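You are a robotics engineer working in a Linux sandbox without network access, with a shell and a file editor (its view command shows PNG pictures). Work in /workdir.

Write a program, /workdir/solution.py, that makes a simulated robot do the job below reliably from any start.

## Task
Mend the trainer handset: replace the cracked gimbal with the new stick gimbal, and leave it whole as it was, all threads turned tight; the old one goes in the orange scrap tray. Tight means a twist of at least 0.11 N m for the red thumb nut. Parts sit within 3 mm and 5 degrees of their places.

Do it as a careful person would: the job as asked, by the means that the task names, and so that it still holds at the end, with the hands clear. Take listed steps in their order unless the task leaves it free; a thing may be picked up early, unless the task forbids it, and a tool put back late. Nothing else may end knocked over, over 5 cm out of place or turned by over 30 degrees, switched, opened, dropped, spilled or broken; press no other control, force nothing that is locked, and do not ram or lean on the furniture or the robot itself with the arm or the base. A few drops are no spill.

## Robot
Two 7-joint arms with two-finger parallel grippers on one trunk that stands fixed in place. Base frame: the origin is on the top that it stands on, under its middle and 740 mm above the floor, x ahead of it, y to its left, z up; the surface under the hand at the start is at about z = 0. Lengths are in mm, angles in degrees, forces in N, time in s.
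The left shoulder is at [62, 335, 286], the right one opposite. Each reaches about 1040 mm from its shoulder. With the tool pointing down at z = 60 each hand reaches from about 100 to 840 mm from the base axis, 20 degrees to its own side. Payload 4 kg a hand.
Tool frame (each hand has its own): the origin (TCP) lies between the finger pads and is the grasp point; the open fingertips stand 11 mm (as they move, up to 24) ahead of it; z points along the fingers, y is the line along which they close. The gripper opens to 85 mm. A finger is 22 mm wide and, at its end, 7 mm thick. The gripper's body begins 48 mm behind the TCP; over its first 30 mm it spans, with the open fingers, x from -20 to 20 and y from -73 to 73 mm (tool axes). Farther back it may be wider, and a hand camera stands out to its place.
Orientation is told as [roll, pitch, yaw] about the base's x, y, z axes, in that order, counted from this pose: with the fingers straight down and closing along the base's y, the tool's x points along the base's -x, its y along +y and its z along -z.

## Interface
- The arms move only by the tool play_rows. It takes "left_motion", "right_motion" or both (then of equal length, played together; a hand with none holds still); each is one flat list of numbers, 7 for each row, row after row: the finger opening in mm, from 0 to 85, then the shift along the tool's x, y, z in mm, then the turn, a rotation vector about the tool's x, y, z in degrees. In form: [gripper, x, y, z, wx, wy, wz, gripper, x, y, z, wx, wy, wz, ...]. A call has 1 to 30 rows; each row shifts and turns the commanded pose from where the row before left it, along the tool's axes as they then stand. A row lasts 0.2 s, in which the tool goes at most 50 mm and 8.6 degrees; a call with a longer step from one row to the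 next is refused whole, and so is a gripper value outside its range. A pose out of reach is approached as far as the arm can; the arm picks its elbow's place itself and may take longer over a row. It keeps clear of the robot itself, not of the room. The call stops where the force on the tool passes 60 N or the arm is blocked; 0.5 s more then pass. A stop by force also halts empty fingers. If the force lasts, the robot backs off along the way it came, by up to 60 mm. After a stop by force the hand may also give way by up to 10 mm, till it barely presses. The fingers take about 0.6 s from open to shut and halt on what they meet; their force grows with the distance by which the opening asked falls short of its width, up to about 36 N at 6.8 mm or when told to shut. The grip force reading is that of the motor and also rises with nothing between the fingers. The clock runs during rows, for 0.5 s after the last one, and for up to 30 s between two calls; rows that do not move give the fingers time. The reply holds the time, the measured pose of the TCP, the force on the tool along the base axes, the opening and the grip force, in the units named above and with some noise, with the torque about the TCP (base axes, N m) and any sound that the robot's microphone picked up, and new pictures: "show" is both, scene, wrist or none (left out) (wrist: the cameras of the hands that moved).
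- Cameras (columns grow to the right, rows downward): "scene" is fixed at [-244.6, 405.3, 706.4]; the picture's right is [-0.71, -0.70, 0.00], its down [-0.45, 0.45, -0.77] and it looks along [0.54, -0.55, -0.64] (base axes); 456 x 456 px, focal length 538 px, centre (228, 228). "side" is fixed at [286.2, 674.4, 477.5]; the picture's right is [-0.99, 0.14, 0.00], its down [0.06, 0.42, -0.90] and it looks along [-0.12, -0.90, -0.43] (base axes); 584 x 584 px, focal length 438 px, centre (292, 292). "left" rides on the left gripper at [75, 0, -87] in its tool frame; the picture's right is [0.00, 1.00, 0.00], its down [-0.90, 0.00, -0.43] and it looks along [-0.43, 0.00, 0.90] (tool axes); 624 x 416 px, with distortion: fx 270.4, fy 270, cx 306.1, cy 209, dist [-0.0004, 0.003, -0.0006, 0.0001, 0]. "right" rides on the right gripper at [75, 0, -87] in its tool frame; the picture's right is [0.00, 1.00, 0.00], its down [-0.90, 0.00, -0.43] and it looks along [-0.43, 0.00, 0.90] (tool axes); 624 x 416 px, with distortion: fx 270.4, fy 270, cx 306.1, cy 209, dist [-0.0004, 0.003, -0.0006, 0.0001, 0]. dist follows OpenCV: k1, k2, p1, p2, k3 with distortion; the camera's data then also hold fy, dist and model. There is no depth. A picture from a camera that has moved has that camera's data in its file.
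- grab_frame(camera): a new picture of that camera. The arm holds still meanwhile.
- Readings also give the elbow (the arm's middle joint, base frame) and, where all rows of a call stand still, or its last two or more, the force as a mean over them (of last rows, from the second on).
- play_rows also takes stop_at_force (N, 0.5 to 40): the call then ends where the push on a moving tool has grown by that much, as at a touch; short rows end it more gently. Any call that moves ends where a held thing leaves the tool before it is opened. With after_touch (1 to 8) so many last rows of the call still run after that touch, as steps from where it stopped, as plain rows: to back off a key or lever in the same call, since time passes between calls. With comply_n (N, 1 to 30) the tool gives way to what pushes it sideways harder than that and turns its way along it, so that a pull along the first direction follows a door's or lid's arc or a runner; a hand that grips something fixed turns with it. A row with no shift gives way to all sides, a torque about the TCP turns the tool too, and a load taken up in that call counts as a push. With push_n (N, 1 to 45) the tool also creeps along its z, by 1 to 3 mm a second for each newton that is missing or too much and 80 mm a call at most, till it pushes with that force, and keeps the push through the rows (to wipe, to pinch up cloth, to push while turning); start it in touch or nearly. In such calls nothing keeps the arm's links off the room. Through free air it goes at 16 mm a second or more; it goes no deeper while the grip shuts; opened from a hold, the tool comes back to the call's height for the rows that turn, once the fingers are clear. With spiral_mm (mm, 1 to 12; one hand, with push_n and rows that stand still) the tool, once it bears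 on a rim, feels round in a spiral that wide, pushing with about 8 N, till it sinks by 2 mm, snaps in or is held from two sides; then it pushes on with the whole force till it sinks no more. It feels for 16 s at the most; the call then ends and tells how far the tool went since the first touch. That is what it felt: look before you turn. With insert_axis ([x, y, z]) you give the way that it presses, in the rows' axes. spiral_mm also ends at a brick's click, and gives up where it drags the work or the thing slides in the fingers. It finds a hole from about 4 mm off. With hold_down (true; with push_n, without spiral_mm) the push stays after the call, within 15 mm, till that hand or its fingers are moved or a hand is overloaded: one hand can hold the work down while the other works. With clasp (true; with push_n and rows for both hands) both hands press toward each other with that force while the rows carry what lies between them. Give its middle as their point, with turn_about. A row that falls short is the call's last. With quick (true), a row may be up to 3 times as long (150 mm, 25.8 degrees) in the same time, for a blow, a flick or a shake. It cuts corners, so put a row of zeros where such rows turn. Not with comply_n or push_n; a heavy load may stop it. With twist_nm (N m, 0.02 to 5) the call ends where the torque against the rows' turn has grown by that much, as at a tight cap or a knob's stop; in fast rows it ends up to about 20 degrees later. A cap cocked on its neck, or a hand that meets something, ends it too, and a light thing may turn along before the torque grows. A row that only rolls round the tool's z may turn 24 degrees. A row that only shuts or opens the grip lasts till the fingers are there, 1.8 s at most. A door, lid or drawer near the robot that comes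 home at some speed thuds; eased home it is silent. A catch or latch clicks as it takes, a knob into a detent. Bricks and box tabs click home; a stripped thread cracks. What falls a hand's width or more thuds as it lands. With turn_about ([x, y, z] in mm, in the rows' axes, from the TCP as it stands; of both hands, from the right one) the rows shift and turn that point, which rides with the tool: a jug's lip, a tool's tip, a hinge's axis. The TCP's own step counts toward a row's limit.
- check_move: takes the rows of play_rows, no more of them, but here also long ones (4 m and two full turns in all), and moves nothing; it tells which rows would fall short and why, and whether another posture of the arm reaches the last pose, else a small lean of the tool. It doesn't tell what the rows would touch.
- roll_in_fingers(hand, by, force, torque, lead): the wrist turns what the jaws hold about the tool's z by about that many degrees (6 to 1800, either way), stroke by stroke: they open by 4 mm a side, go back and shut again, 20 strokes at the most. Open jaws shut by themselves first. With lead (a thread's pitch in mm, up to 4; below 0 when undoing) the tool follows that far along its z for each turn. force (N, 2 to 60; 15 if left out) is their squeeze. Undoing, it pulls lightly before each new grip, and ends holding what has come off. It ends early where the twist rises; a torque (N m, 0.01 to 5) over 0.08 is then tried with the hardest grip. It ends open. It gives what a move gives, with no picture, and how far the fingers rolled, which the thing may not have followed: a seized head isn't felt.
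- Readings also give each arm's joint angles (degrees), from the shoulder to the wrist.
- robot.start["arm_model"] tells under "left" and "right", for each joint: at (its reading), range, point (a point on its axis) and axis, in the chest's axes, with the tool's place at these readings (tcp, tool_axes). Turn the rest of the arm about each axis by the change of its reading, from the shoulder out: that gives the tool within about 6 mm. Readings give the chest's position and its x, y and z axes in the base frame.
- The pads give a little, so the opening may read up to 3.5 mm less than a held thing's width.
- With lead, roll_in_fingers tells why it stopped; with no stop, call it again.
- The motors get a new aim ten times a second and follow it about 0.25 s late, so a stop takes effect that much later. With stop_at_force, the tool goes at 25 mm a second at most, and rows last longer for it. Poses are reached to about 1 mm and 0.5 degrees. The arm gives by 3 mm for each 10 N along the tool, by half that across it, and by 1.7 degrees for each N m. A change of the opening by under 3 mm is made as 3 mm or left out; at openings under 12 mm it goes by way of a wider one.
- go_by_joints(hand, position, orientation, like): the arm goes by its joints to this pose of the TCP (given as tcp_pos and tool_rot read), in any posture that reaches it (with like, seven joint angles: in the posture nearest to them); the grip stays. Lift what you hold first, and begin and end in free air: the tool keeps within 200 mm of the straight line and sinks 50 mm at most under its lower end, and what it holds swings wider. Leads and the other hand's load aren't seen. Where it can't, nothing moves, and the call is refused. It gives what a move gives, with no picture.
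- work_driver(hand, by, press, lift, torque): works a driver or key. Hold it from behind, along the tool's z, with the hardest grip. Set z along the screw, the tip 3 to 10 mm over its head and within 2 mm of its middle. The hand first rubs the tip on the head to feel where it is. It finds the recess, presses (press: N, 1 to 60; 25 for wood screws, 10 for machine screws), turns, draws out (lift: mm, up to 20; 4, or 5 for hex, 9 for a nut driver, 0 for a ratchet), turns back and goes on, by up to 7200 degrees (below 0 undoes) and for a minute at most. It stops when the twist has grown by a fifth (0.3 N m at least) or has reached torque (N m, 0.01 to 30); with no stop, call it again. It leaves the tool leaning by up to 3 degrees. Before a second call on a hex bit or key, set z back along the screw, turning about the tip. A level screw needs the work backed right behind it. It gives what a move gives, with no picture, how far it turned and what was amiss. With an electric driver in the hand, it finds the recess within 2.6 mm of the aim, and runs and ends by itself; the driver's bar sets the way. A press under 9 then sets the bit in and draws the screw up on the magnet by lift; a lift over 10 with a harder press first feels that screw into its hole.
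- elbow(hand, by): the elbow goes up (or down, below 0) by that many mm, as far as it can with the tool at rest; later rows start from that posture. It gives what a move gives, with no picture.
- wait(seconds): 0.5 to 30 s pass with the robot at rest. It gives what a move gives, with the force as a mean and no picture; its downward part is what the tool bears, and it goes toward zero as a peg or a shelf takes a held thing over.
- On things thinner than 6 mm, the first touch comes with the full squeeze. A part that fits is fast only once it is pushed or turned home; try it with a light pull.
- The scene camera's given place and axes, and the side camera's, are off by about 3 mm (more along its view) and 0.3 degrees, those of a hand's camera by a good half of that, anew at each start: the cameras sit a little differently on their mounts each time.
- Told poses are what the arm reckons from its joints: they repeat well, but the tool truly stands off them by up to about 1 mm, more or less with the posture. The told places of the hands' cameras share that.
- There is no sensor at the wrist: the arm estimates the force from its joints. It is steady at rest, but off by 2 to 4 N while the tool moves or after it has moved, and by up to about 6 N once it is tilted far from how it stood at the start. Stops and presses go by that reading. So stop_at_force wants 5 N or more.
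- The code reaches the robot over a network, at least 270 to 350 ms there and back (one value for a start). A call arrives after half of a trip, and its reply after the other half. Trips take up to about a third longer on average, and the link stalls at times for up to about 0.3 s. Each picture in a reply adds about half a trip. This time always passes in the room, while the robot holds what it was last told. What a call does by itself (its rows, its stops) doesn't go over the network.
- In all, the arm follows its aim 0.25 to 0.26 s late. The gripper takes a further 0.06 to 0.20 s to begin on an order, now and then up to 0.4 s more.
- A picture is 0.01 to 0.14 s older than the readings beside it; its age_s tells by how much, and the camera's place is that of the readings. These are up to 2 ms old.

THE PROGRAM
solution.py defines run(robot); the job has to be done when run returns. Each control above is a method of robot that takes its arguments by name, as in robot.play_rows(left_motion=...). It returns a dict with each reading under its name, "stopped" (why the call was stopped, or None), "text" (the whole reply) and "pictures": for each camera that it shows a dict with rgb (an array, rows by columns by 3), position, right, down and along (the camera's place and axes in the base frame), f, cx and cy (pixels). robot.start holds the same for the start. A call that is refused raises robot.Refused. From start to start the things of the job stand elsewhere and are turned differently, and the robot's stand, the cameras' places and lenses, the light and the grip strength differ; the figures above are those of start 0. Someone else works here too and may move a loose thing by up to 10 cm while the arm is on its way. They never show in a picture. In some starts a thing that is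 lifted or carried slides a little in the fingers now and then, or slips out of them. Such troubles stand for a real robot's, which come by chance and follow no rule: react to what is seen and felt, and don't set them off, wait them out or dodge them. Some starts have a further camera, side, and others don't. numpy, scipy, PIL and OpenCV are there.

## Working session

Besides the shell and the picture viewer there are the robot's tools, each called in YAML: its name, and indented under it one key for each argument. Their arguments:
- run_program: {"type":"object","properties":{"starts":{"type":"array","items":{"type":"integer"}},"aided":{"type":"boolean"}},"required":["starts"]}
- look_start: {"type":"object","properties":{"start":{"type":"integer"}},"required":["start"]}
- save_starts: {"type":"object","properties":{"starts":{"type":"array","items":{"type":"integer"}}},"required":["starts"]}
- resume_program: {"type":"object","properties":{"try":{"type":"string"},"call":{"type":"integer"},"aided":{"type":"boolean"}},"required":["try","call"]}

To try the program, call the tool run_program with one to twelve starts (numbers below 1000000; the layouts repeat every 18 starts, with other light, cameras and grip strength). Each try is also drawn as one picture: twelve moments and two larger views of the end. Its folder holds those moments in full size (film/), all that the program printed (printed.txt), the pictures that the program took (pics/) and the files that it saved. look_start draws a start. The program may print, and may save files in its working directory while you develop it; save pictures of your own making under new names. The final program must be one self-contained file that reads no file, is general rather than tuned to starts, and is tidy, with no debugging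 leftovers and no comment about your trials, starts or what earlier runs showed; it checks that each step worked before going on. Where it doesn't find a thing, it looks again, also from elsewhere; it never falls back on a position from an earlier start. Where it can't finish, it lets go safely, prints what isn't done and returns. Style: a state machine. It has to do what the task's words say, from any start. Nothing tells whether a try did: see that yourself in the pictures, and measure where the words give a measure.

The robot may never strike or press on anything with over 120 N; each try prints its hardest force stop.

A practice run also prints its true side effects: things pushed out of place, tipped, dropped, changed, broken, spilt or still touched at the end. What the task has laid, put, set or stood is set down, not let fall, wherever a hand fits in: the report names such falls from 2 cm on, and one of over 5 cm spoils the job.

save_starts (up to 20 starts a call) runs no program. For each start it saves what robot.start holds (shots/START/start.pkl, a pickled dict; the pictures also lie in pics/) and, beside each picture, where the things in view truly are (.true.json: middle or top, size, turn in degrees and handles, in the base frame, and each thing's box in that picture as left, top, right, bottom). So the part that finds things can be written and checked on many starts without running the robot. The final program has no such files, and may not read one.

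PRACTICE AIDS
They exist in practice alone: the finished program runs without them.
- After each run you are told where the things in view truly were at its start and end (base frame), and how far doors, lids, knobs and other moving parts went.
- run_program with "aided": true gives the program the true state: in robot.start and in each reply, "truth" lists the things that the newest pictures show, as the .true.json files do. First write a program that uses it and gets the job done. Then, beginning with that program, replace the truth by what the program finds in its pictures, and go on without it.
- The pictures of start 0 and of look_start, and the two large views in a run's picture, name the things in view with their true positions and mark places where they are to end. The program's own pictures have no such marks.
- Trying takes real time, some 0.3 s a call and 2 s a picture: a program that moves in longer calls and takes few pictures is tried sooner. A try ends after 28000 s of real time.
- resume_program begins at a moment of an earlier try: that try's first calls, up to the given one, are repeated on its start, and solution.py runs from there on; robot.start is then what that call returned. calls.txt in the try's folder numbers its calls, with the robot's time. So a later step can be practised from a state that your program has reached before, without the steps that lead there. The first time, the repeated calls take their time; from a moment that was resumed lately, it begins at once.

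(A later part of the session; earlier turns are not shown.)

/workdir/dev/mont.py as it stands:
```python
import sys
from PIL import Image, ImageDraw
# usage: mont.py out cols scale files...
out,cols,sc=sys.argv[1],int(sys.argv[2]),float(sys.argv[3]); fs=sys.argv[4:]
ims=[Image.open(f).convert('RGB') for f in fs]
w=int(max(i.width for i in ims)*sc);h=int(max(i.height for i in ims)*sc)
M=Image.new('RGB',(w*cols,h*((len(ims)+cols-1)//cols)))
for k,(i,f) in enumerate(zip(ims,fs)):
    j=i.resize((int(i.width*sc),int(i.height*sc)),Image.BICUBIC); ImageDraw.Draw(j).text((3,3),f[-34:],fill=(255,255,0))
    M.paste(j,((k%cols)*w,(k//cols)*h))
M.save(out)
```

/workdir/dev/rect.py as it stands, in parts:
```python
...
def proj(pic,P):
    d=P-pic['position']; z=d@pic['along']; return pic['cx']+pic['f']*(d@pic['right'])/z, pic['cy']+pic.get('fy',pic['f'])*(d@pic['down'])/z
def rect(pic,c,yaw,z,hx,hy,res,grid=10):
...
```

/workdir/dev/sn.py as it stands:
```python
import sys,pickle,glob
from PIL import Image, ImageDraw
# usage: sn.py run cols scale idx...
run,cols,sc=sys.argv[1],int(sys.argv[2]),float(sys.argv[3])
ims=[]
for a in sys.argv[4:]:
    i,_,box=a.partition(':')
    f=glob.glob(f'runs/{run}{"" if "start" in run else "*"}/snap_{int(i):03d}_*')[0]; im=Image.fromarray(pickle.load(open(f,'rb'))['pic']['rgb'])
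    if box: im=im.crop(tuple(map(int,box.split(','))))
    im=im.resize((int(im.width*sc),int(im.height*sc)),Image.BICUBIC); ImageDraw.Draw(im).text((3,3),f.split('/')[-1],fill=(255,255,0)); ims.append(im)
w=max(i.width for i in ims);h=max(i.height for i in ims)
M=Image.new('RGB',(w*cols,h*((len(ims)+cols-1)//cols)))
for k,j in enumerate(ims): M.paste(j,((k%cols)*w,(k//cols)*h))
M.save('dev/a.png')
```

View /workdir/dev/b.png

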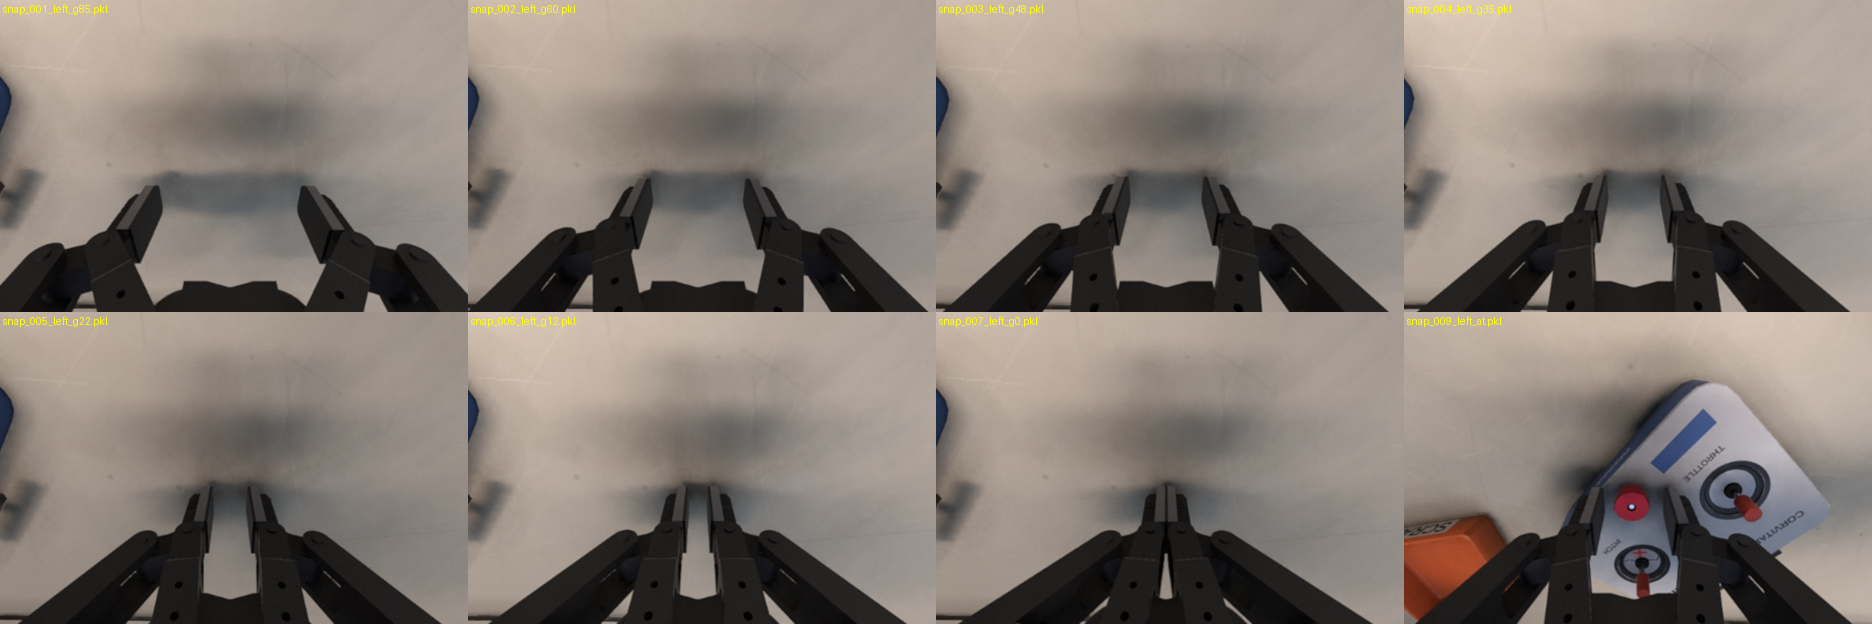

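View /workdir/dev/c.png

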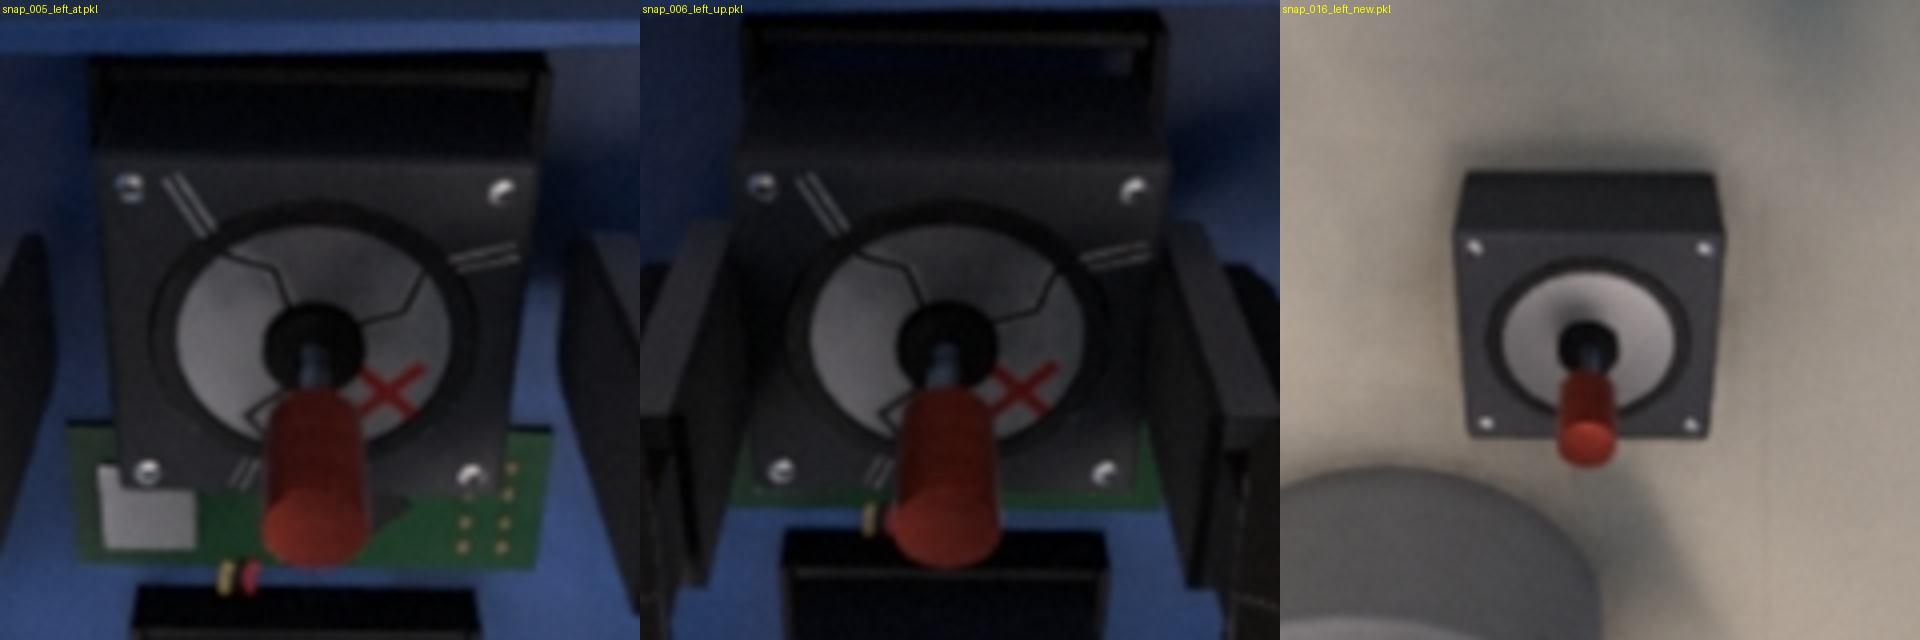

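```bash
mkdir -p /workdir/src && cd /workdir && cat > src/10_vision.py <<'E'
# ---------------------------------------------------------------- geometry

TOOL_DOWN = np.diag([-1.0, 1.0, -1.0])
UP = np.array([0.0, 0.0, 1.0])


def wrap(angle, period=360.0):
    return (angle + period / 2) % period - period / 2


def rotation(vector):
    """Matrix of a rotation vector given in degrees."""
    return Rotation.from_rotvec(vector, degrees=True).as_matrix()


def about_z(angle):
    return rotation([0.0, 0.0, angle])


def turn_of(matrix):
    return Rotation.from_matrix(matrix).as_rotvec(degrees=True)


def heading(vector):
    return math.degrees(math.atan2(vector[1], vector[0]))


def flat(vector):
    return math.hypot(vector[0], vector[1])


class Pose:
    """A rigid frame: position p and axes R."""

    def __init__(self, p, R):
        self.p, self.R = np.array(p, float), np.array(R, float)

    @staticmethod
    def level(x, y, z, yaw):
        return Pose([x, y, z], about_z(yaw))

    def __matmul__(self, other):
        return Pose(self.p + self.R @ other.p, self.R @ other.R)

    def inverse(self):
        return Pose(-self.R.T @ self.p, self.R.T)

    def at(self, points):
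        return np.asarray(points, float) @ self.R.T + self.p

    def shifted(self, shift):
        return Pose(self.p + shift, self.R)

    def at_height(self, z):
        return Pose([self.p[0], self.p[1], z], self.R)

    def turned(self, angle):
        """The same place, turned about the vertical."""
        return Pose(self.p, about_z(angle) @ self.R)

    def nudged(self, change):
        """Shifted and turned along its own axes."""
        return self @ Pose(change[:3], rotation(change[3:]))

    @property
    def yaw(self):
        return heading([self.R[0, 0] + self.R[1, 1], self.R[1, 0] - self.R[0, 1]])

    @property
    def tilt(self):
        return math.degrees(math.acos(min(1.0, abs(self.R[2, 2]))))


# ---------------------------------------------------------------- pictures

RED, GREEN, BLUE, GREY = range(4)

# Half of the gripper's own outline in a hand camera (tangents), by opening.
GRIPPER_OUTLINE = {
    0: [(0, .06), (.05, .06), (.11, .12), (.13, .26), (.32, .29), (1.2, .95), (0, .95), (0, .3), (0, .2)],
    48: [(.185, .085), (.245, .085), (.31, .14), (.39, .26), (.60, .30), (1.2, .80), (.19, .95), (.215, .45), (.165, .22)],
    85: [(.335, .13), (.42, .13), (.52, .21), (.65, .35), (.89, .40), (1.2, .68), (.27, .95), (.44, .50), (.32, .27)],
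}
PALM_OUTLINE = [(0, .60), (.25, .60), (.40, .75), (.40, .95), (0, .95)]


class View:
    """A picture with its camera, and which of its pixels show the room."""

    def __init__(self, picture, opening=None, mount=np.zeros(6)):
        rgb = cv2.GaussianBlur(np.asarray(picture["rgb"], np.float32), (0, 0), 0.6)
        self.image = np.dstack([rgb, rgb.mean(axis=2)])
        axes = np.array([picture["right"], picture["down"], picture["along"]], float).T
        self.told = Pose(picture["position"], axes)
        self.camera = self.told.nudged(mount)
        self.focal = np.array([picture["f"], picture.get("fy", picture["f"])], float)
        self.centre = np.array([picture["cx"], picture["cy"]], float)
        self.dist = np.array(picture.get("dist", np.zeros(5)), float)
        self.clear = np.zeros(rgb.shape[:2], np.uint8)
        self.clear[3:-3, 3:-3] = 1
        if opening is not None:
            self.hide_gripper(opening)

    def hide_gripper(self, opening):
        table = np.array(list(GRIPPER_OUTLINE.values()))
        finger = np.apply_along_axis(lambda v: np.interp(opening, list(GRIPPER_OUTLINE), v), 0, table)
        for outline in (finger, np.array(PALM_OUTLINE)):
            for side in (-1, 1):
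                corners = outline * [side, 1] * self.focal + self.centre
                cv2.fillPoly(self.clear, [np.round(corners).astype(np.int32)], 0)

    def hide(self, points):
        """Leave out what lies behind the convex body spanned by these points."""
        pixels = self.project(points)
        if pixels.min() > -9000:
            cv2.fillPoly(self.clear, [cv2.convexHull(np.round(pixels).astype(np.int32))], 0)

    def project(self, points, camera=None):
        camera = camera or self.camera
        local = (np.asarray(points, float) - camera.p) @ camera.R
        depth = np.maximum(local[..., 2], 1.0)
        x, y = local[..., 0] / depth, local[..., 1] / depth
        r2 = x * x + y * y
        k1, k2, p1, p2, k3 = self.dist
        gain = 1 + r2 * (k1 + r2 * (k2 + r2 * k3))
        u = x * gain + 2 * p1 * x * y + p2 * (r2 + 2 * x * x)
        v = y * gain + p1 * (r2 + 2 * y * y) + 2 * p2 * x * y
        pixels = np.stack([u, v], axis=-1) * self.focal + self.centre
        pixels[(local[..., 2] < 20) | (r2 > 4)] = -9999
        return pixels

    def sample(self, pixels):
        """Colours at these pixels, and whether each is in clear view."""
        grid = np.asarray(pixels, np.float32).reshape(len(pixels), -1, 2)
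        colours = cv2.remap(self.image, grid, None, cv2.INTER_LINEAR)
        seen = cv2.remap(self.clear, grid, None, cv2.INTER_NEAREST) > 0
        return colours.reshape(pixels.shape[:-1] + (4,)), seen.reshape(pixels.shape[:-1])

    def from_above(self, xs, ys, z):
        """The picture as a map of the level z: rows follow x, columns y."""
        x, y = np.meshgrid(xs, ys, indexing="ij")
        return self.sample(self.project(np.stack([x, y, np.full(x.shape, z)], axis=-1)))


# ---------------------------------------------------------------- shapes

ALWAYS, FAR, NEAR = 0, -1, 1


def circle(x, y, radius, count):
    angles = (np.arange(count) + 0.5) * 2 * np.pi / count
    outward = np.stack([np.cos(angles), np.sin(angles)], axis=1)
    return np.array([x, y]) + radius * outward, outward


def sides(corners, inset, count):
    """Points along a counter-clockwise polygon, away from its corners."""
    points, outward = [], []
    corners = np.array(corners, float)
    for a, b in zip(corners, np.roll(corners, -1, axis=0)):
        length = np.linalg.norm(b - a)
        along = (b - a) / length
        points += [a + along * s for s in np.linspace(inset, length - inset, count)]
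        outward += [[along[1], -along[0]]] * count
    return np.array(points), np.array(outward)


def box(x, y, half_x, half_y, inset, count):
    return sides([(x - half_x, y - half_y), (x + half_x, y - half_y),
                  (x + half_x, y + half_y), (x - half_x, y + half_y)], inset, count)


def edge(outline, z, channel, dark_inside=True, when=ALWAYS):
    """Rows of [point, outward direction, colour channel, contrast sign, visibility].

    A solid's top edge stands out on its FAR side, its foot on its NEAR side.
    """
    points, outward = outline
    rest = np.tile([0, channel, 1 if dark_inside else -1, when], (len(points), 1))
    return np.column_stack([points, np.full(len(points), z), outward, rest])


class Shape:
    """The edges by which a part is known, in the part's own frame."""

    def __init__(self, period, *edges):
        rows = np.vstack(edges)
        self.period = period
        self.points, self.outward = rows[:, :3], rows[:, 3:6]
        self.channel, self.sign, self.when = rows[:, 6].astype(int), rows[:, 7], rows[:, 8]
        self.radius = np.hypot(rows[:, 0], rows[:, 1]).max()


Match = collections.namedtuple("Match", "view points pixels normals found")
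Fit = collections.namedtuple("Fit", "pose score seen")


def match_edges(view, shape, pose, reach):
    """Look for each visible edge point within reach pixels across the edge."""
    points, outward = pose.at(shape.points), shape.outward @ pose.R.T
    facing = np.sign(np.sum((view.camera.p - points) * outward, axis=1))
    pixels = view.project(points)
    tangent = view.project(points + np.cross(pose.R[:, 2], outward)) - pixels
    normals = np.stack([tangent[:, 1], -tangent[:, 0]], axis=1)
    normals /= np.linalg.norm(normals, axis=1, keepdims=True) + 1e-9
    normals *= np.sign(np.sum(normals * (view.project(points + outward) - pixels), axis=1))[:, None]
    steps = np.arange(-reach - 1.5, reach + 1.6, 0.5)
    colours, seen = view.sample(pixels[:, None] + steps[None, :, None] * normals[:, None])
    index = np.arange(len(points))
    values = colours[index, :, shape.channel]
    slope = (values[:, 4:] - values[:, :-4]) * shape.sign[:, None]
    slope *= seen[:, 4:] & seen[:, :-4]
    contrast = slope / (values[:, 4:] + values[:, :-4] + 30)
    inner, offsets = slope[:, 1:-1], steps[3:-3]
    peak = (inner >= slope[:, :-2]) & (inner > slope[:, 2:]) & (inner > 4) & (contrast[:, 1:-1] > 0.035)
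    merit = peak * np.sqrt(np.abs(contrast[:, 1:-1])) * np.exp(-0.5 * (offsets / reach) ** 2)
    best = merit.argmax(axis=1)
    a, b, c = (slope[index, best + k] for k in range(3))
    offset = offsets[best] + 0.25 * (a - c) / np.minimum(a - 2 * b + c, -1e-6)
    middle = len(steps) // 2
    visible = seen[:, middle - 3:middle + 4].all(axis=1) & (shape.when * facing >= 0)
    found = merit[index, best] > 0
    pixels = pixels + (offset * found)[:, None] * normals
    return Match(view, shape.points[visible], pixels[visible], normals[visible], found[visible])


def edge_errors(match, pose, camera=None):
    if not match.found.any():
        return np.zeros(0)
    gaps = match.view.project(pose.at(match.points), camera) - match.pixels
    return np.sum(gaps * match.normals, axis=1)[match.found]


def solve(errors, start, spread, scale):
    """Robust least squares, each unknown held to zero by its spread."""
    x = np.array(start, float)
    free = np.flatnonzero(spread)
    for _ in range(3):
        now = errors(x)
        slopes = np.array([(errors(x + 0.01 * np.eye(len(x))[i]) - now) / 0.01 for i in free])
        weighted = slopes / (1 + (now / scale) ** 2) ** 2
        prior = 1 / np.asarray(spread, float)[free] ** 2
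        x[free] -= np.linalg.solve(weighted @ slopes.T + np.diag(prior), weighted @ now + prior * x[free])
    return x


ON_TABLE = (30, 30, 0, 0, 0, 30)


def fit(views, shape, guess, spread=ON_TABLE, reaches=(7, 4, 2.5, 2)):
    """The pose near the guess at which the shape's edges lie on the pictures' edges."""
    change = np.zeros(6)
    for reach in reaches:
        matches = [match_edges(view, shape, guess.nudged(change), reach) for view in views]
        change = solve(lambda x: np.concatenate([edge_errors(m, guess.nudged(x)) for m in matches]),
                       change, spread, reach / 2)
    pose = guess.nudged(change)
    matches = [match_edges(view, shape, pose, 2) for view in views]
    hits = sum(np.sum(np.abs(edge_errors(m, pose)) < 1.0) for m in matches)
    visible = sum(len(m.points) for m in matches)
    expected = np.sum(np.where(shape.when == ALWAYS, 1, 0.5))
    return Fit(pose, hits / max(visible, 0.4 * expected), visible / expected)
E
cat > dev/v.py <<'E'
import math, collections, numpy as np, cv2, glob, pickle, sys
from scipy.spatial.transform import Rotation
exec(open('/workdir/src/10_vision.py').read())
def load(run,i):
    f=glob.glob(f'/workdir/runs/{run}{"" if "start" in run else "*"}/snap_{i:03d}_*')[0]; return pickle.load(open(f,'rb'))
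def view_of(s,mount=np.zeros(6),h='left'): return View(s['pic'],s['state'][h+'_grip_width'],mount)
def draw(view,items,scale=2,crop=None,gamma=0.75):
    im=(255*(view.image[...,:3]/255)**gamma); im[view.clear==0]=im[view.clear==0]*0.7+np.array([60,0,60])
    im=cv2.resize(im.clip(0,255).astype(np.uint8),None,fx=scale,fy=scale,interpolation=cv2.INTER_CUBIC)
    for shape,pose in items:
        m=match_edges(view,shape,pose,2)
        if not len(m.points): continue
        px=view.project(pose.at(m.points)); e=np.abs(np.sum((px-m.pixels)*m.normals,1))
        for p,f,d in zip(px,m.found,e):
            cv2.circle(im,tuple(np.round(((p+.5)*scale-.5)*16).astype(int)),20,(0,255,0) if f and d<1 else (255,255,0) if f else (255,0,255),-1,cv2.LINE_AA,4)
    if crop is not None:
        l,t,r,b=[int(c*scale) for c in crop]; im=im[max(t,0):b,max(l,0):r]
    return im
def sheet(ims,cols,out='/workdir/dev/a.png'):
    h=max(i.shape[0] for i in ims); w=max(i.shape[1] for i in ims); M=np.zeros((h*((len(ims)+cols-1)//cols),w*cols,3),np.uint8)
    for k,i in enumerate(ims): M[k//cols*h:k//cols*h+i.shape[0],k%cols*w:k%cols*w+i.shape[1]]=i
    cv2.imwrite(out,M[...,::-1])
E
cat > dev/dims.py <<'E'
exec(open('/workdir/dev/v.py').read())
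from scipy.optimize import least_squares
D=dict(rx=46.7,rr=23,lx=-48.5,ly=-51.2,lhx=21.5,lhy=5.7,gx=47.2,gy=48.5,ghx=15,ghy=7.8,lugx=5.5,lugy=13,wf=87,wb=82,yf=-69.5,yb=69,
 bwf=87,bwb=82,byf=-69.5,byb=69,px=13.5,py=36,pcy=0,pz=12,fo=27.5,fi=24.7,fz=20,fl=14,gt=24,gz=24,dr=16,dz=25,hr=5.7,hz=26,sr=4.7,sz=52,fx=46.7)
def gim(d,x=0,z=0,n=24): return [edge(circle(x,0,d['dr'],n),z+d['dz'],GREY,False)]
def shapes(d):
    plate=[edge(circle(s*d['rx'],0,d['rr'],32),41,GREY) for s in(-1,1)]+[edge(box(d['lx'],d['ly'],d['lhx'],d['lhy'],2,6),41,RED),edge(box(d['gx'],d['gy'],d['ghx'],d['ghy'],2,4),41,GREY),
      edge(box(0,0,d['lugx'],d['lugy'],3,4),58,GREY,True,FAR),edge(box(0,0,d['lugx'],d['lugy'],3,4),41,GREY,True,NEAR),
      edge(sides([(-d['wf'],d['yf']),(d['wf'],d['yf']),(d['wb'],d['yb']),(-d['wb'],d['yb'])],22,8),41,BLUE,False)]
    body=[edge(sides([(-d['bwf'],d['byf']),(d['bwf'],d['byf']),(d['bwb'],d['byb']),(-d['bwb'],d['byb'])],22,12),38,RED,True,FAR),
      edge(box(0,d['pcy'],d['px'],d['py'],3,8),d['pz'],BLUE)]
    frame=lambda s:[edge(box(s*d['fx'],0,d['fo'],d['fo'],4,6),d['fz'],BLUE,True,FAR),edge(box(s*d['fx'],0,d['fi'],d['fi'],4,6),d['fz'],BLUE,False,NEAR),edge(box(s*d['fx'],0,d['fi'],d['fi'],4,6),d['fl'],BLUE,False,FAR)]
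    g=gim(d)+[edge(box(0,0,d['gt'],d['gt'],4,8),d['gz'],GREY,True,FAR),edge(box(0,0,d['gt'],d['gt'],4,8),0,GREY,True,NEAR),edge(circle(0,0,d['hr'],12),d['hz'],GREY,True,NEAR)]
    return dict(plate=Shape(360,*plate),closed=Shape(360,*plate,*gim(d,d['fx'],14),*gim(d,-d['fx'],14)),open=Shape(360,*body,*gim(d,d['fx'],14),*gim(d,-d['fx'],14)),empty=Shape(360,*body,*frame(1),*gim(d,-d['fx'],14)),gimbal=Shape(90,*g))
poses=[Pose.level(257,-80,0,-40),Pose.level(257,-84,0,-36),Pose.level(258,-83,0,-36),Pose.level(85,73,0,155)]
obs=[('002',i,'closed',0) for i in range(1,7)]+[('007',i,'closed',1) for i in (1,2,3)]+[('008',i,'open',2) for i in (2,3,4,5)]+[('008',i,'empty',2) for i in (10,11,12,13,14)]+[('008',i,'gimbal',3) for i in (3,14,15,16)]+[('002',5,'gimbal',3)]
snaps=[load(r,i) for r,i,_,_ in obs]; keys=list(D); d0=np.array([D[k] for k in keys]); n=len(keys)
x=np.zeros(n+6+3*len(poses))
def unpack(x): return dict(zip(keys,d0+x[:n])),x[n:n+6],[p.nudged([*x[n+6+3*k:n+8+3*k],0,0,0,x[n+8+3*k]]) for k,p in enumerate(poses)]
for reach in (5,3,2.5,2,2):
    d,mount,P=unpack(x); S=shapes(d); V=[view_of(s,mount) for s in snaps]; M=[]
    for v,o in zip(V,obs):
        m=match_edges(v,S[o[2]],P[o[3]],reach); idx=[np.flatnonzero((S[o[2]].points==p).all(1)) for p in m.points]
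        M.append((m,np.array([i[0] for i in idx])))
    def res(x):
        d,mount,P=unpack(x); S=shapes(d)
        return np.concatenate([edge_errors(m._replace(points=S[o[2]].points[i]),P[o[3]],m.view.told.nudged(mount)) for (m,i),o in zip(M,obs)]+[x[:n]/10,mount/np.array([3,3,3,.3,.3,.3])])
    r=least_squares(res,x,loss='cauchy',f_scale=reach/4,max_nfev=8); x=r.x; print(reach,np.median(np.abs(r.fun)))
d,mount,P=unpack(x); print({k:round(float(v),2) for k,v in d.items()}); print(mount.round(2)); print([(p.p.round(2),round(p.yaw,2)) for p in P])
S=shapes(d); V=[view_of(s,mount) for s in snaps]
for v,o in zip(V,obs):
    f=fit([v],S[o[2]],P[o[3]]); print(o,(f.pose.p-P[o[3]].p)[:2].round(2),round(wrap(f.pose.yaw-P[o[3]].yaw),2),round(f.score,2),round(f.seen,2))
sheet([draw(V[k],[(S[obs[k][2]],P[obs[k][3]])],1.9,(130,20,470,340)) for k in (1,4,7,9,13,15,16,21,12)],3)
E
time python3 dev/dims.py
```

```text
5 0.21951995586182693
3 0.2028805484196755
2.5 0.19615734089382336
2 0.19164798980975717
2 0.1894928862588038
{'rx': 47.08, 'rr': 23.32, 'lx': -48.12, 'ly': -52.01, 'lhx': 21.95, 'lhy': 5.9, 'gx': 48.12, 'gy': 50.08, 'ghx': 15.15, 'ghy': 7.93, 'lugx': 5.65, 'lugy': 13.14, 'wf': 87.54, 'wb': 83.5, 'yf': -69.74, 'yb': 69.74, 'bwf': 87.84, 'bwb': 83.63, 'byf': -69.84, 'byb': 69.84, 'px': 14.5, 'py': 36.34, 'pcy': 0.02, 'pz': 14.65, 'fo': 27.28, 'fi': 24.46, 'fz': 21.73, 'fl': 14.33, 'gt': 23.48, 'gz': 23.31, 'dr': 15.64, 'dz': 23.96, 'hr': 5.64, 'hz': 24.06, 'sr': 4.7, 'sz': 52.0, 'fx': 46.93}
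[-0.09  0.16 -4.02  0.06 -0.   -0.08]
[(array([256.05, -80.21,   0.  ]), -40.4), (array([257.02, -84.15,   0.  ]), -36.49), (array([257.22, -83.75,   0.  ]), -36.44), (array([84.8, 72. ,  0. ]), 154.8)]
('002', 1, 'closed', 0) [ 0.35 -0.06] 0.01 0.98 1.0
('002', 2, 'closed', 0) [-0.1   0.13] 0.01 0.99 0.98
('002', 3, 'closed', 0) [-0.   -0.03] -0.0 0.98 0.92
('002', 4, 'closed', 0) [-0.08  0.01] -0.02 0.93 0.86
('002', 5, 'closed', 0) [0.02 0.  ] 0.01 0.95 0.98
('002', 6, 'closed', 0) [ 0.01 -0.1 ] -0.02 0.94 1.0
('007', 1, 'closed', 1) [-0.1   0.02] 0.01 0.97 0.91
('007', 2, 'closed', 1) [ 0.15 -0.09] -0.01 0.94 0.8
('007', 3, 'closed', 1) [-0.06  0.04] -0.01 0.87 0.71
('008', 2, 'open', 2) [ 0.06 -0.11] -0.02 0.91 1.12
('008', 3, 'open', 2) [-0.44 -0.31] 0.09 0.85 1.06
('008', 4, 'open', 2) [-0.06 -0.07] 0.03 0.88 0.96
('008', 5, 'open', 2) [-0.47  0.34] -0.02 0.85 0.6
('008', 10, 'empty', 2) [0.17 0.01] -0.01 0.86 1.08
('008', 11, 'empty', 2) [0.11 0.05] -0.01 0.88 0.97
('008', 12, 'empty', 2) [-0.05 -0.  ] 0.05 0.85 1.12
('008', 13, 'empty', 2) [ 0.02 -0.08] -0.01 0.95 1.14
('008', 14, 'empty', 2) [0.33 0.2 ] 0.16 0.89 0.72
('008', 3, 'gimbal', 3) [ 0.08 -0.16] -0.01 0.95 1.0
('008', 14, 'gimbal', 3) [0.52 0.13] -0.24 0.95 0.94
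('008', 15, 'gimbal', 3) [-0.17 -0.05] -0.01 0.97 0.98
('008', 16, 'gimbal', 3) [-0.17 -0.03] -0.07 0.94 1.0
('002', 5, 'gimbal', 3) [-0.01  0.1 ] -0.11 0.98 0.87
real	0m6.728s
user	0m9.705s
sys	0m0.345s
```

View /workdir/dev/a.png

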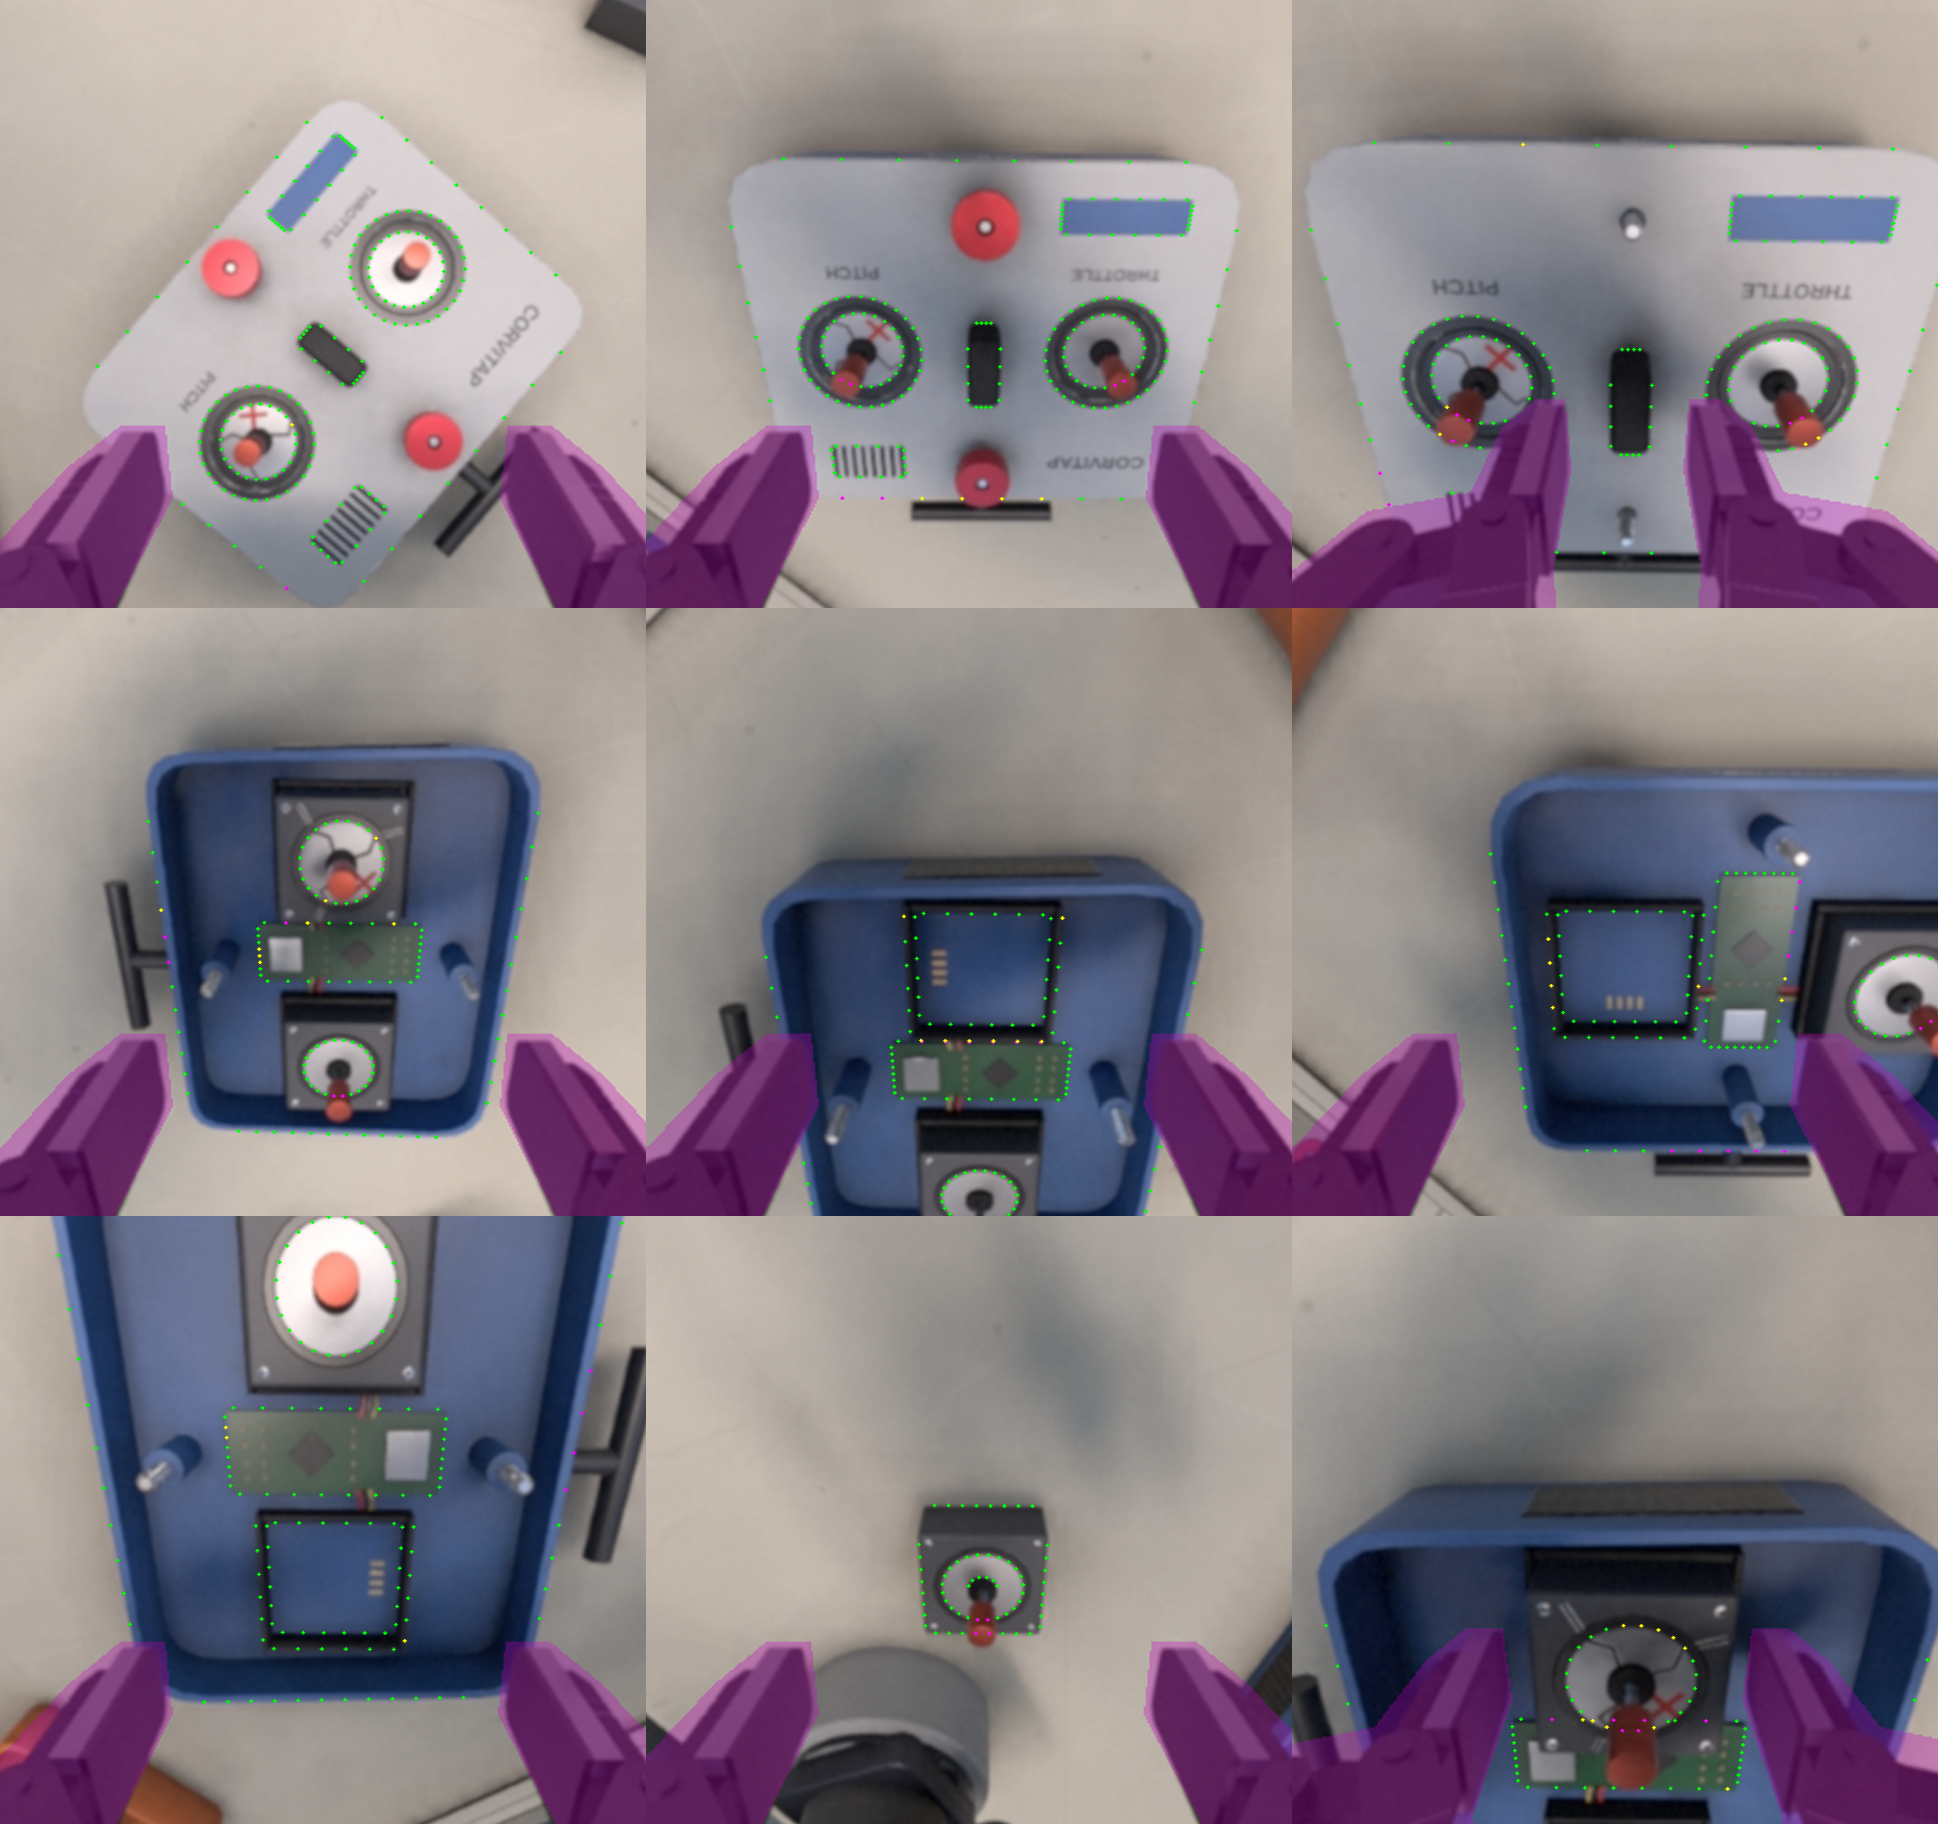

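```bash
cd /workdir && python3 dev/sn.py 005 4 4.0 1:246,200,366,320 2:246,200,366,320 3:246,200,366,320 4:246,200,366,320 && cp dev/a.png dev/b.png && python3 dev/sn.py 010_start10 4 4.0 1:246,200,366,320 9:246,200,366,320 10:246,200,366,320 11:246,200,366,320 && cp dev/a.png dev/c.png && python3 dev/sn.py 010_start11 4 4.0 1:246,200,366,320 9:246,200,366,320 10:246,200,366,320 11:246,200,366,320 && cp dev/a.png dev/d.png;  python3 dev/sn.py 008 4 4.0 4:0,260,120,380 3:310,296,430,416 14:100,150,220,270 8:200,140,320,260; python3 dev/mont.py dev/a.png 1 1 dev/b.png dev/c.png dev/d.png dev/a.png
```

```text
(no output)
```

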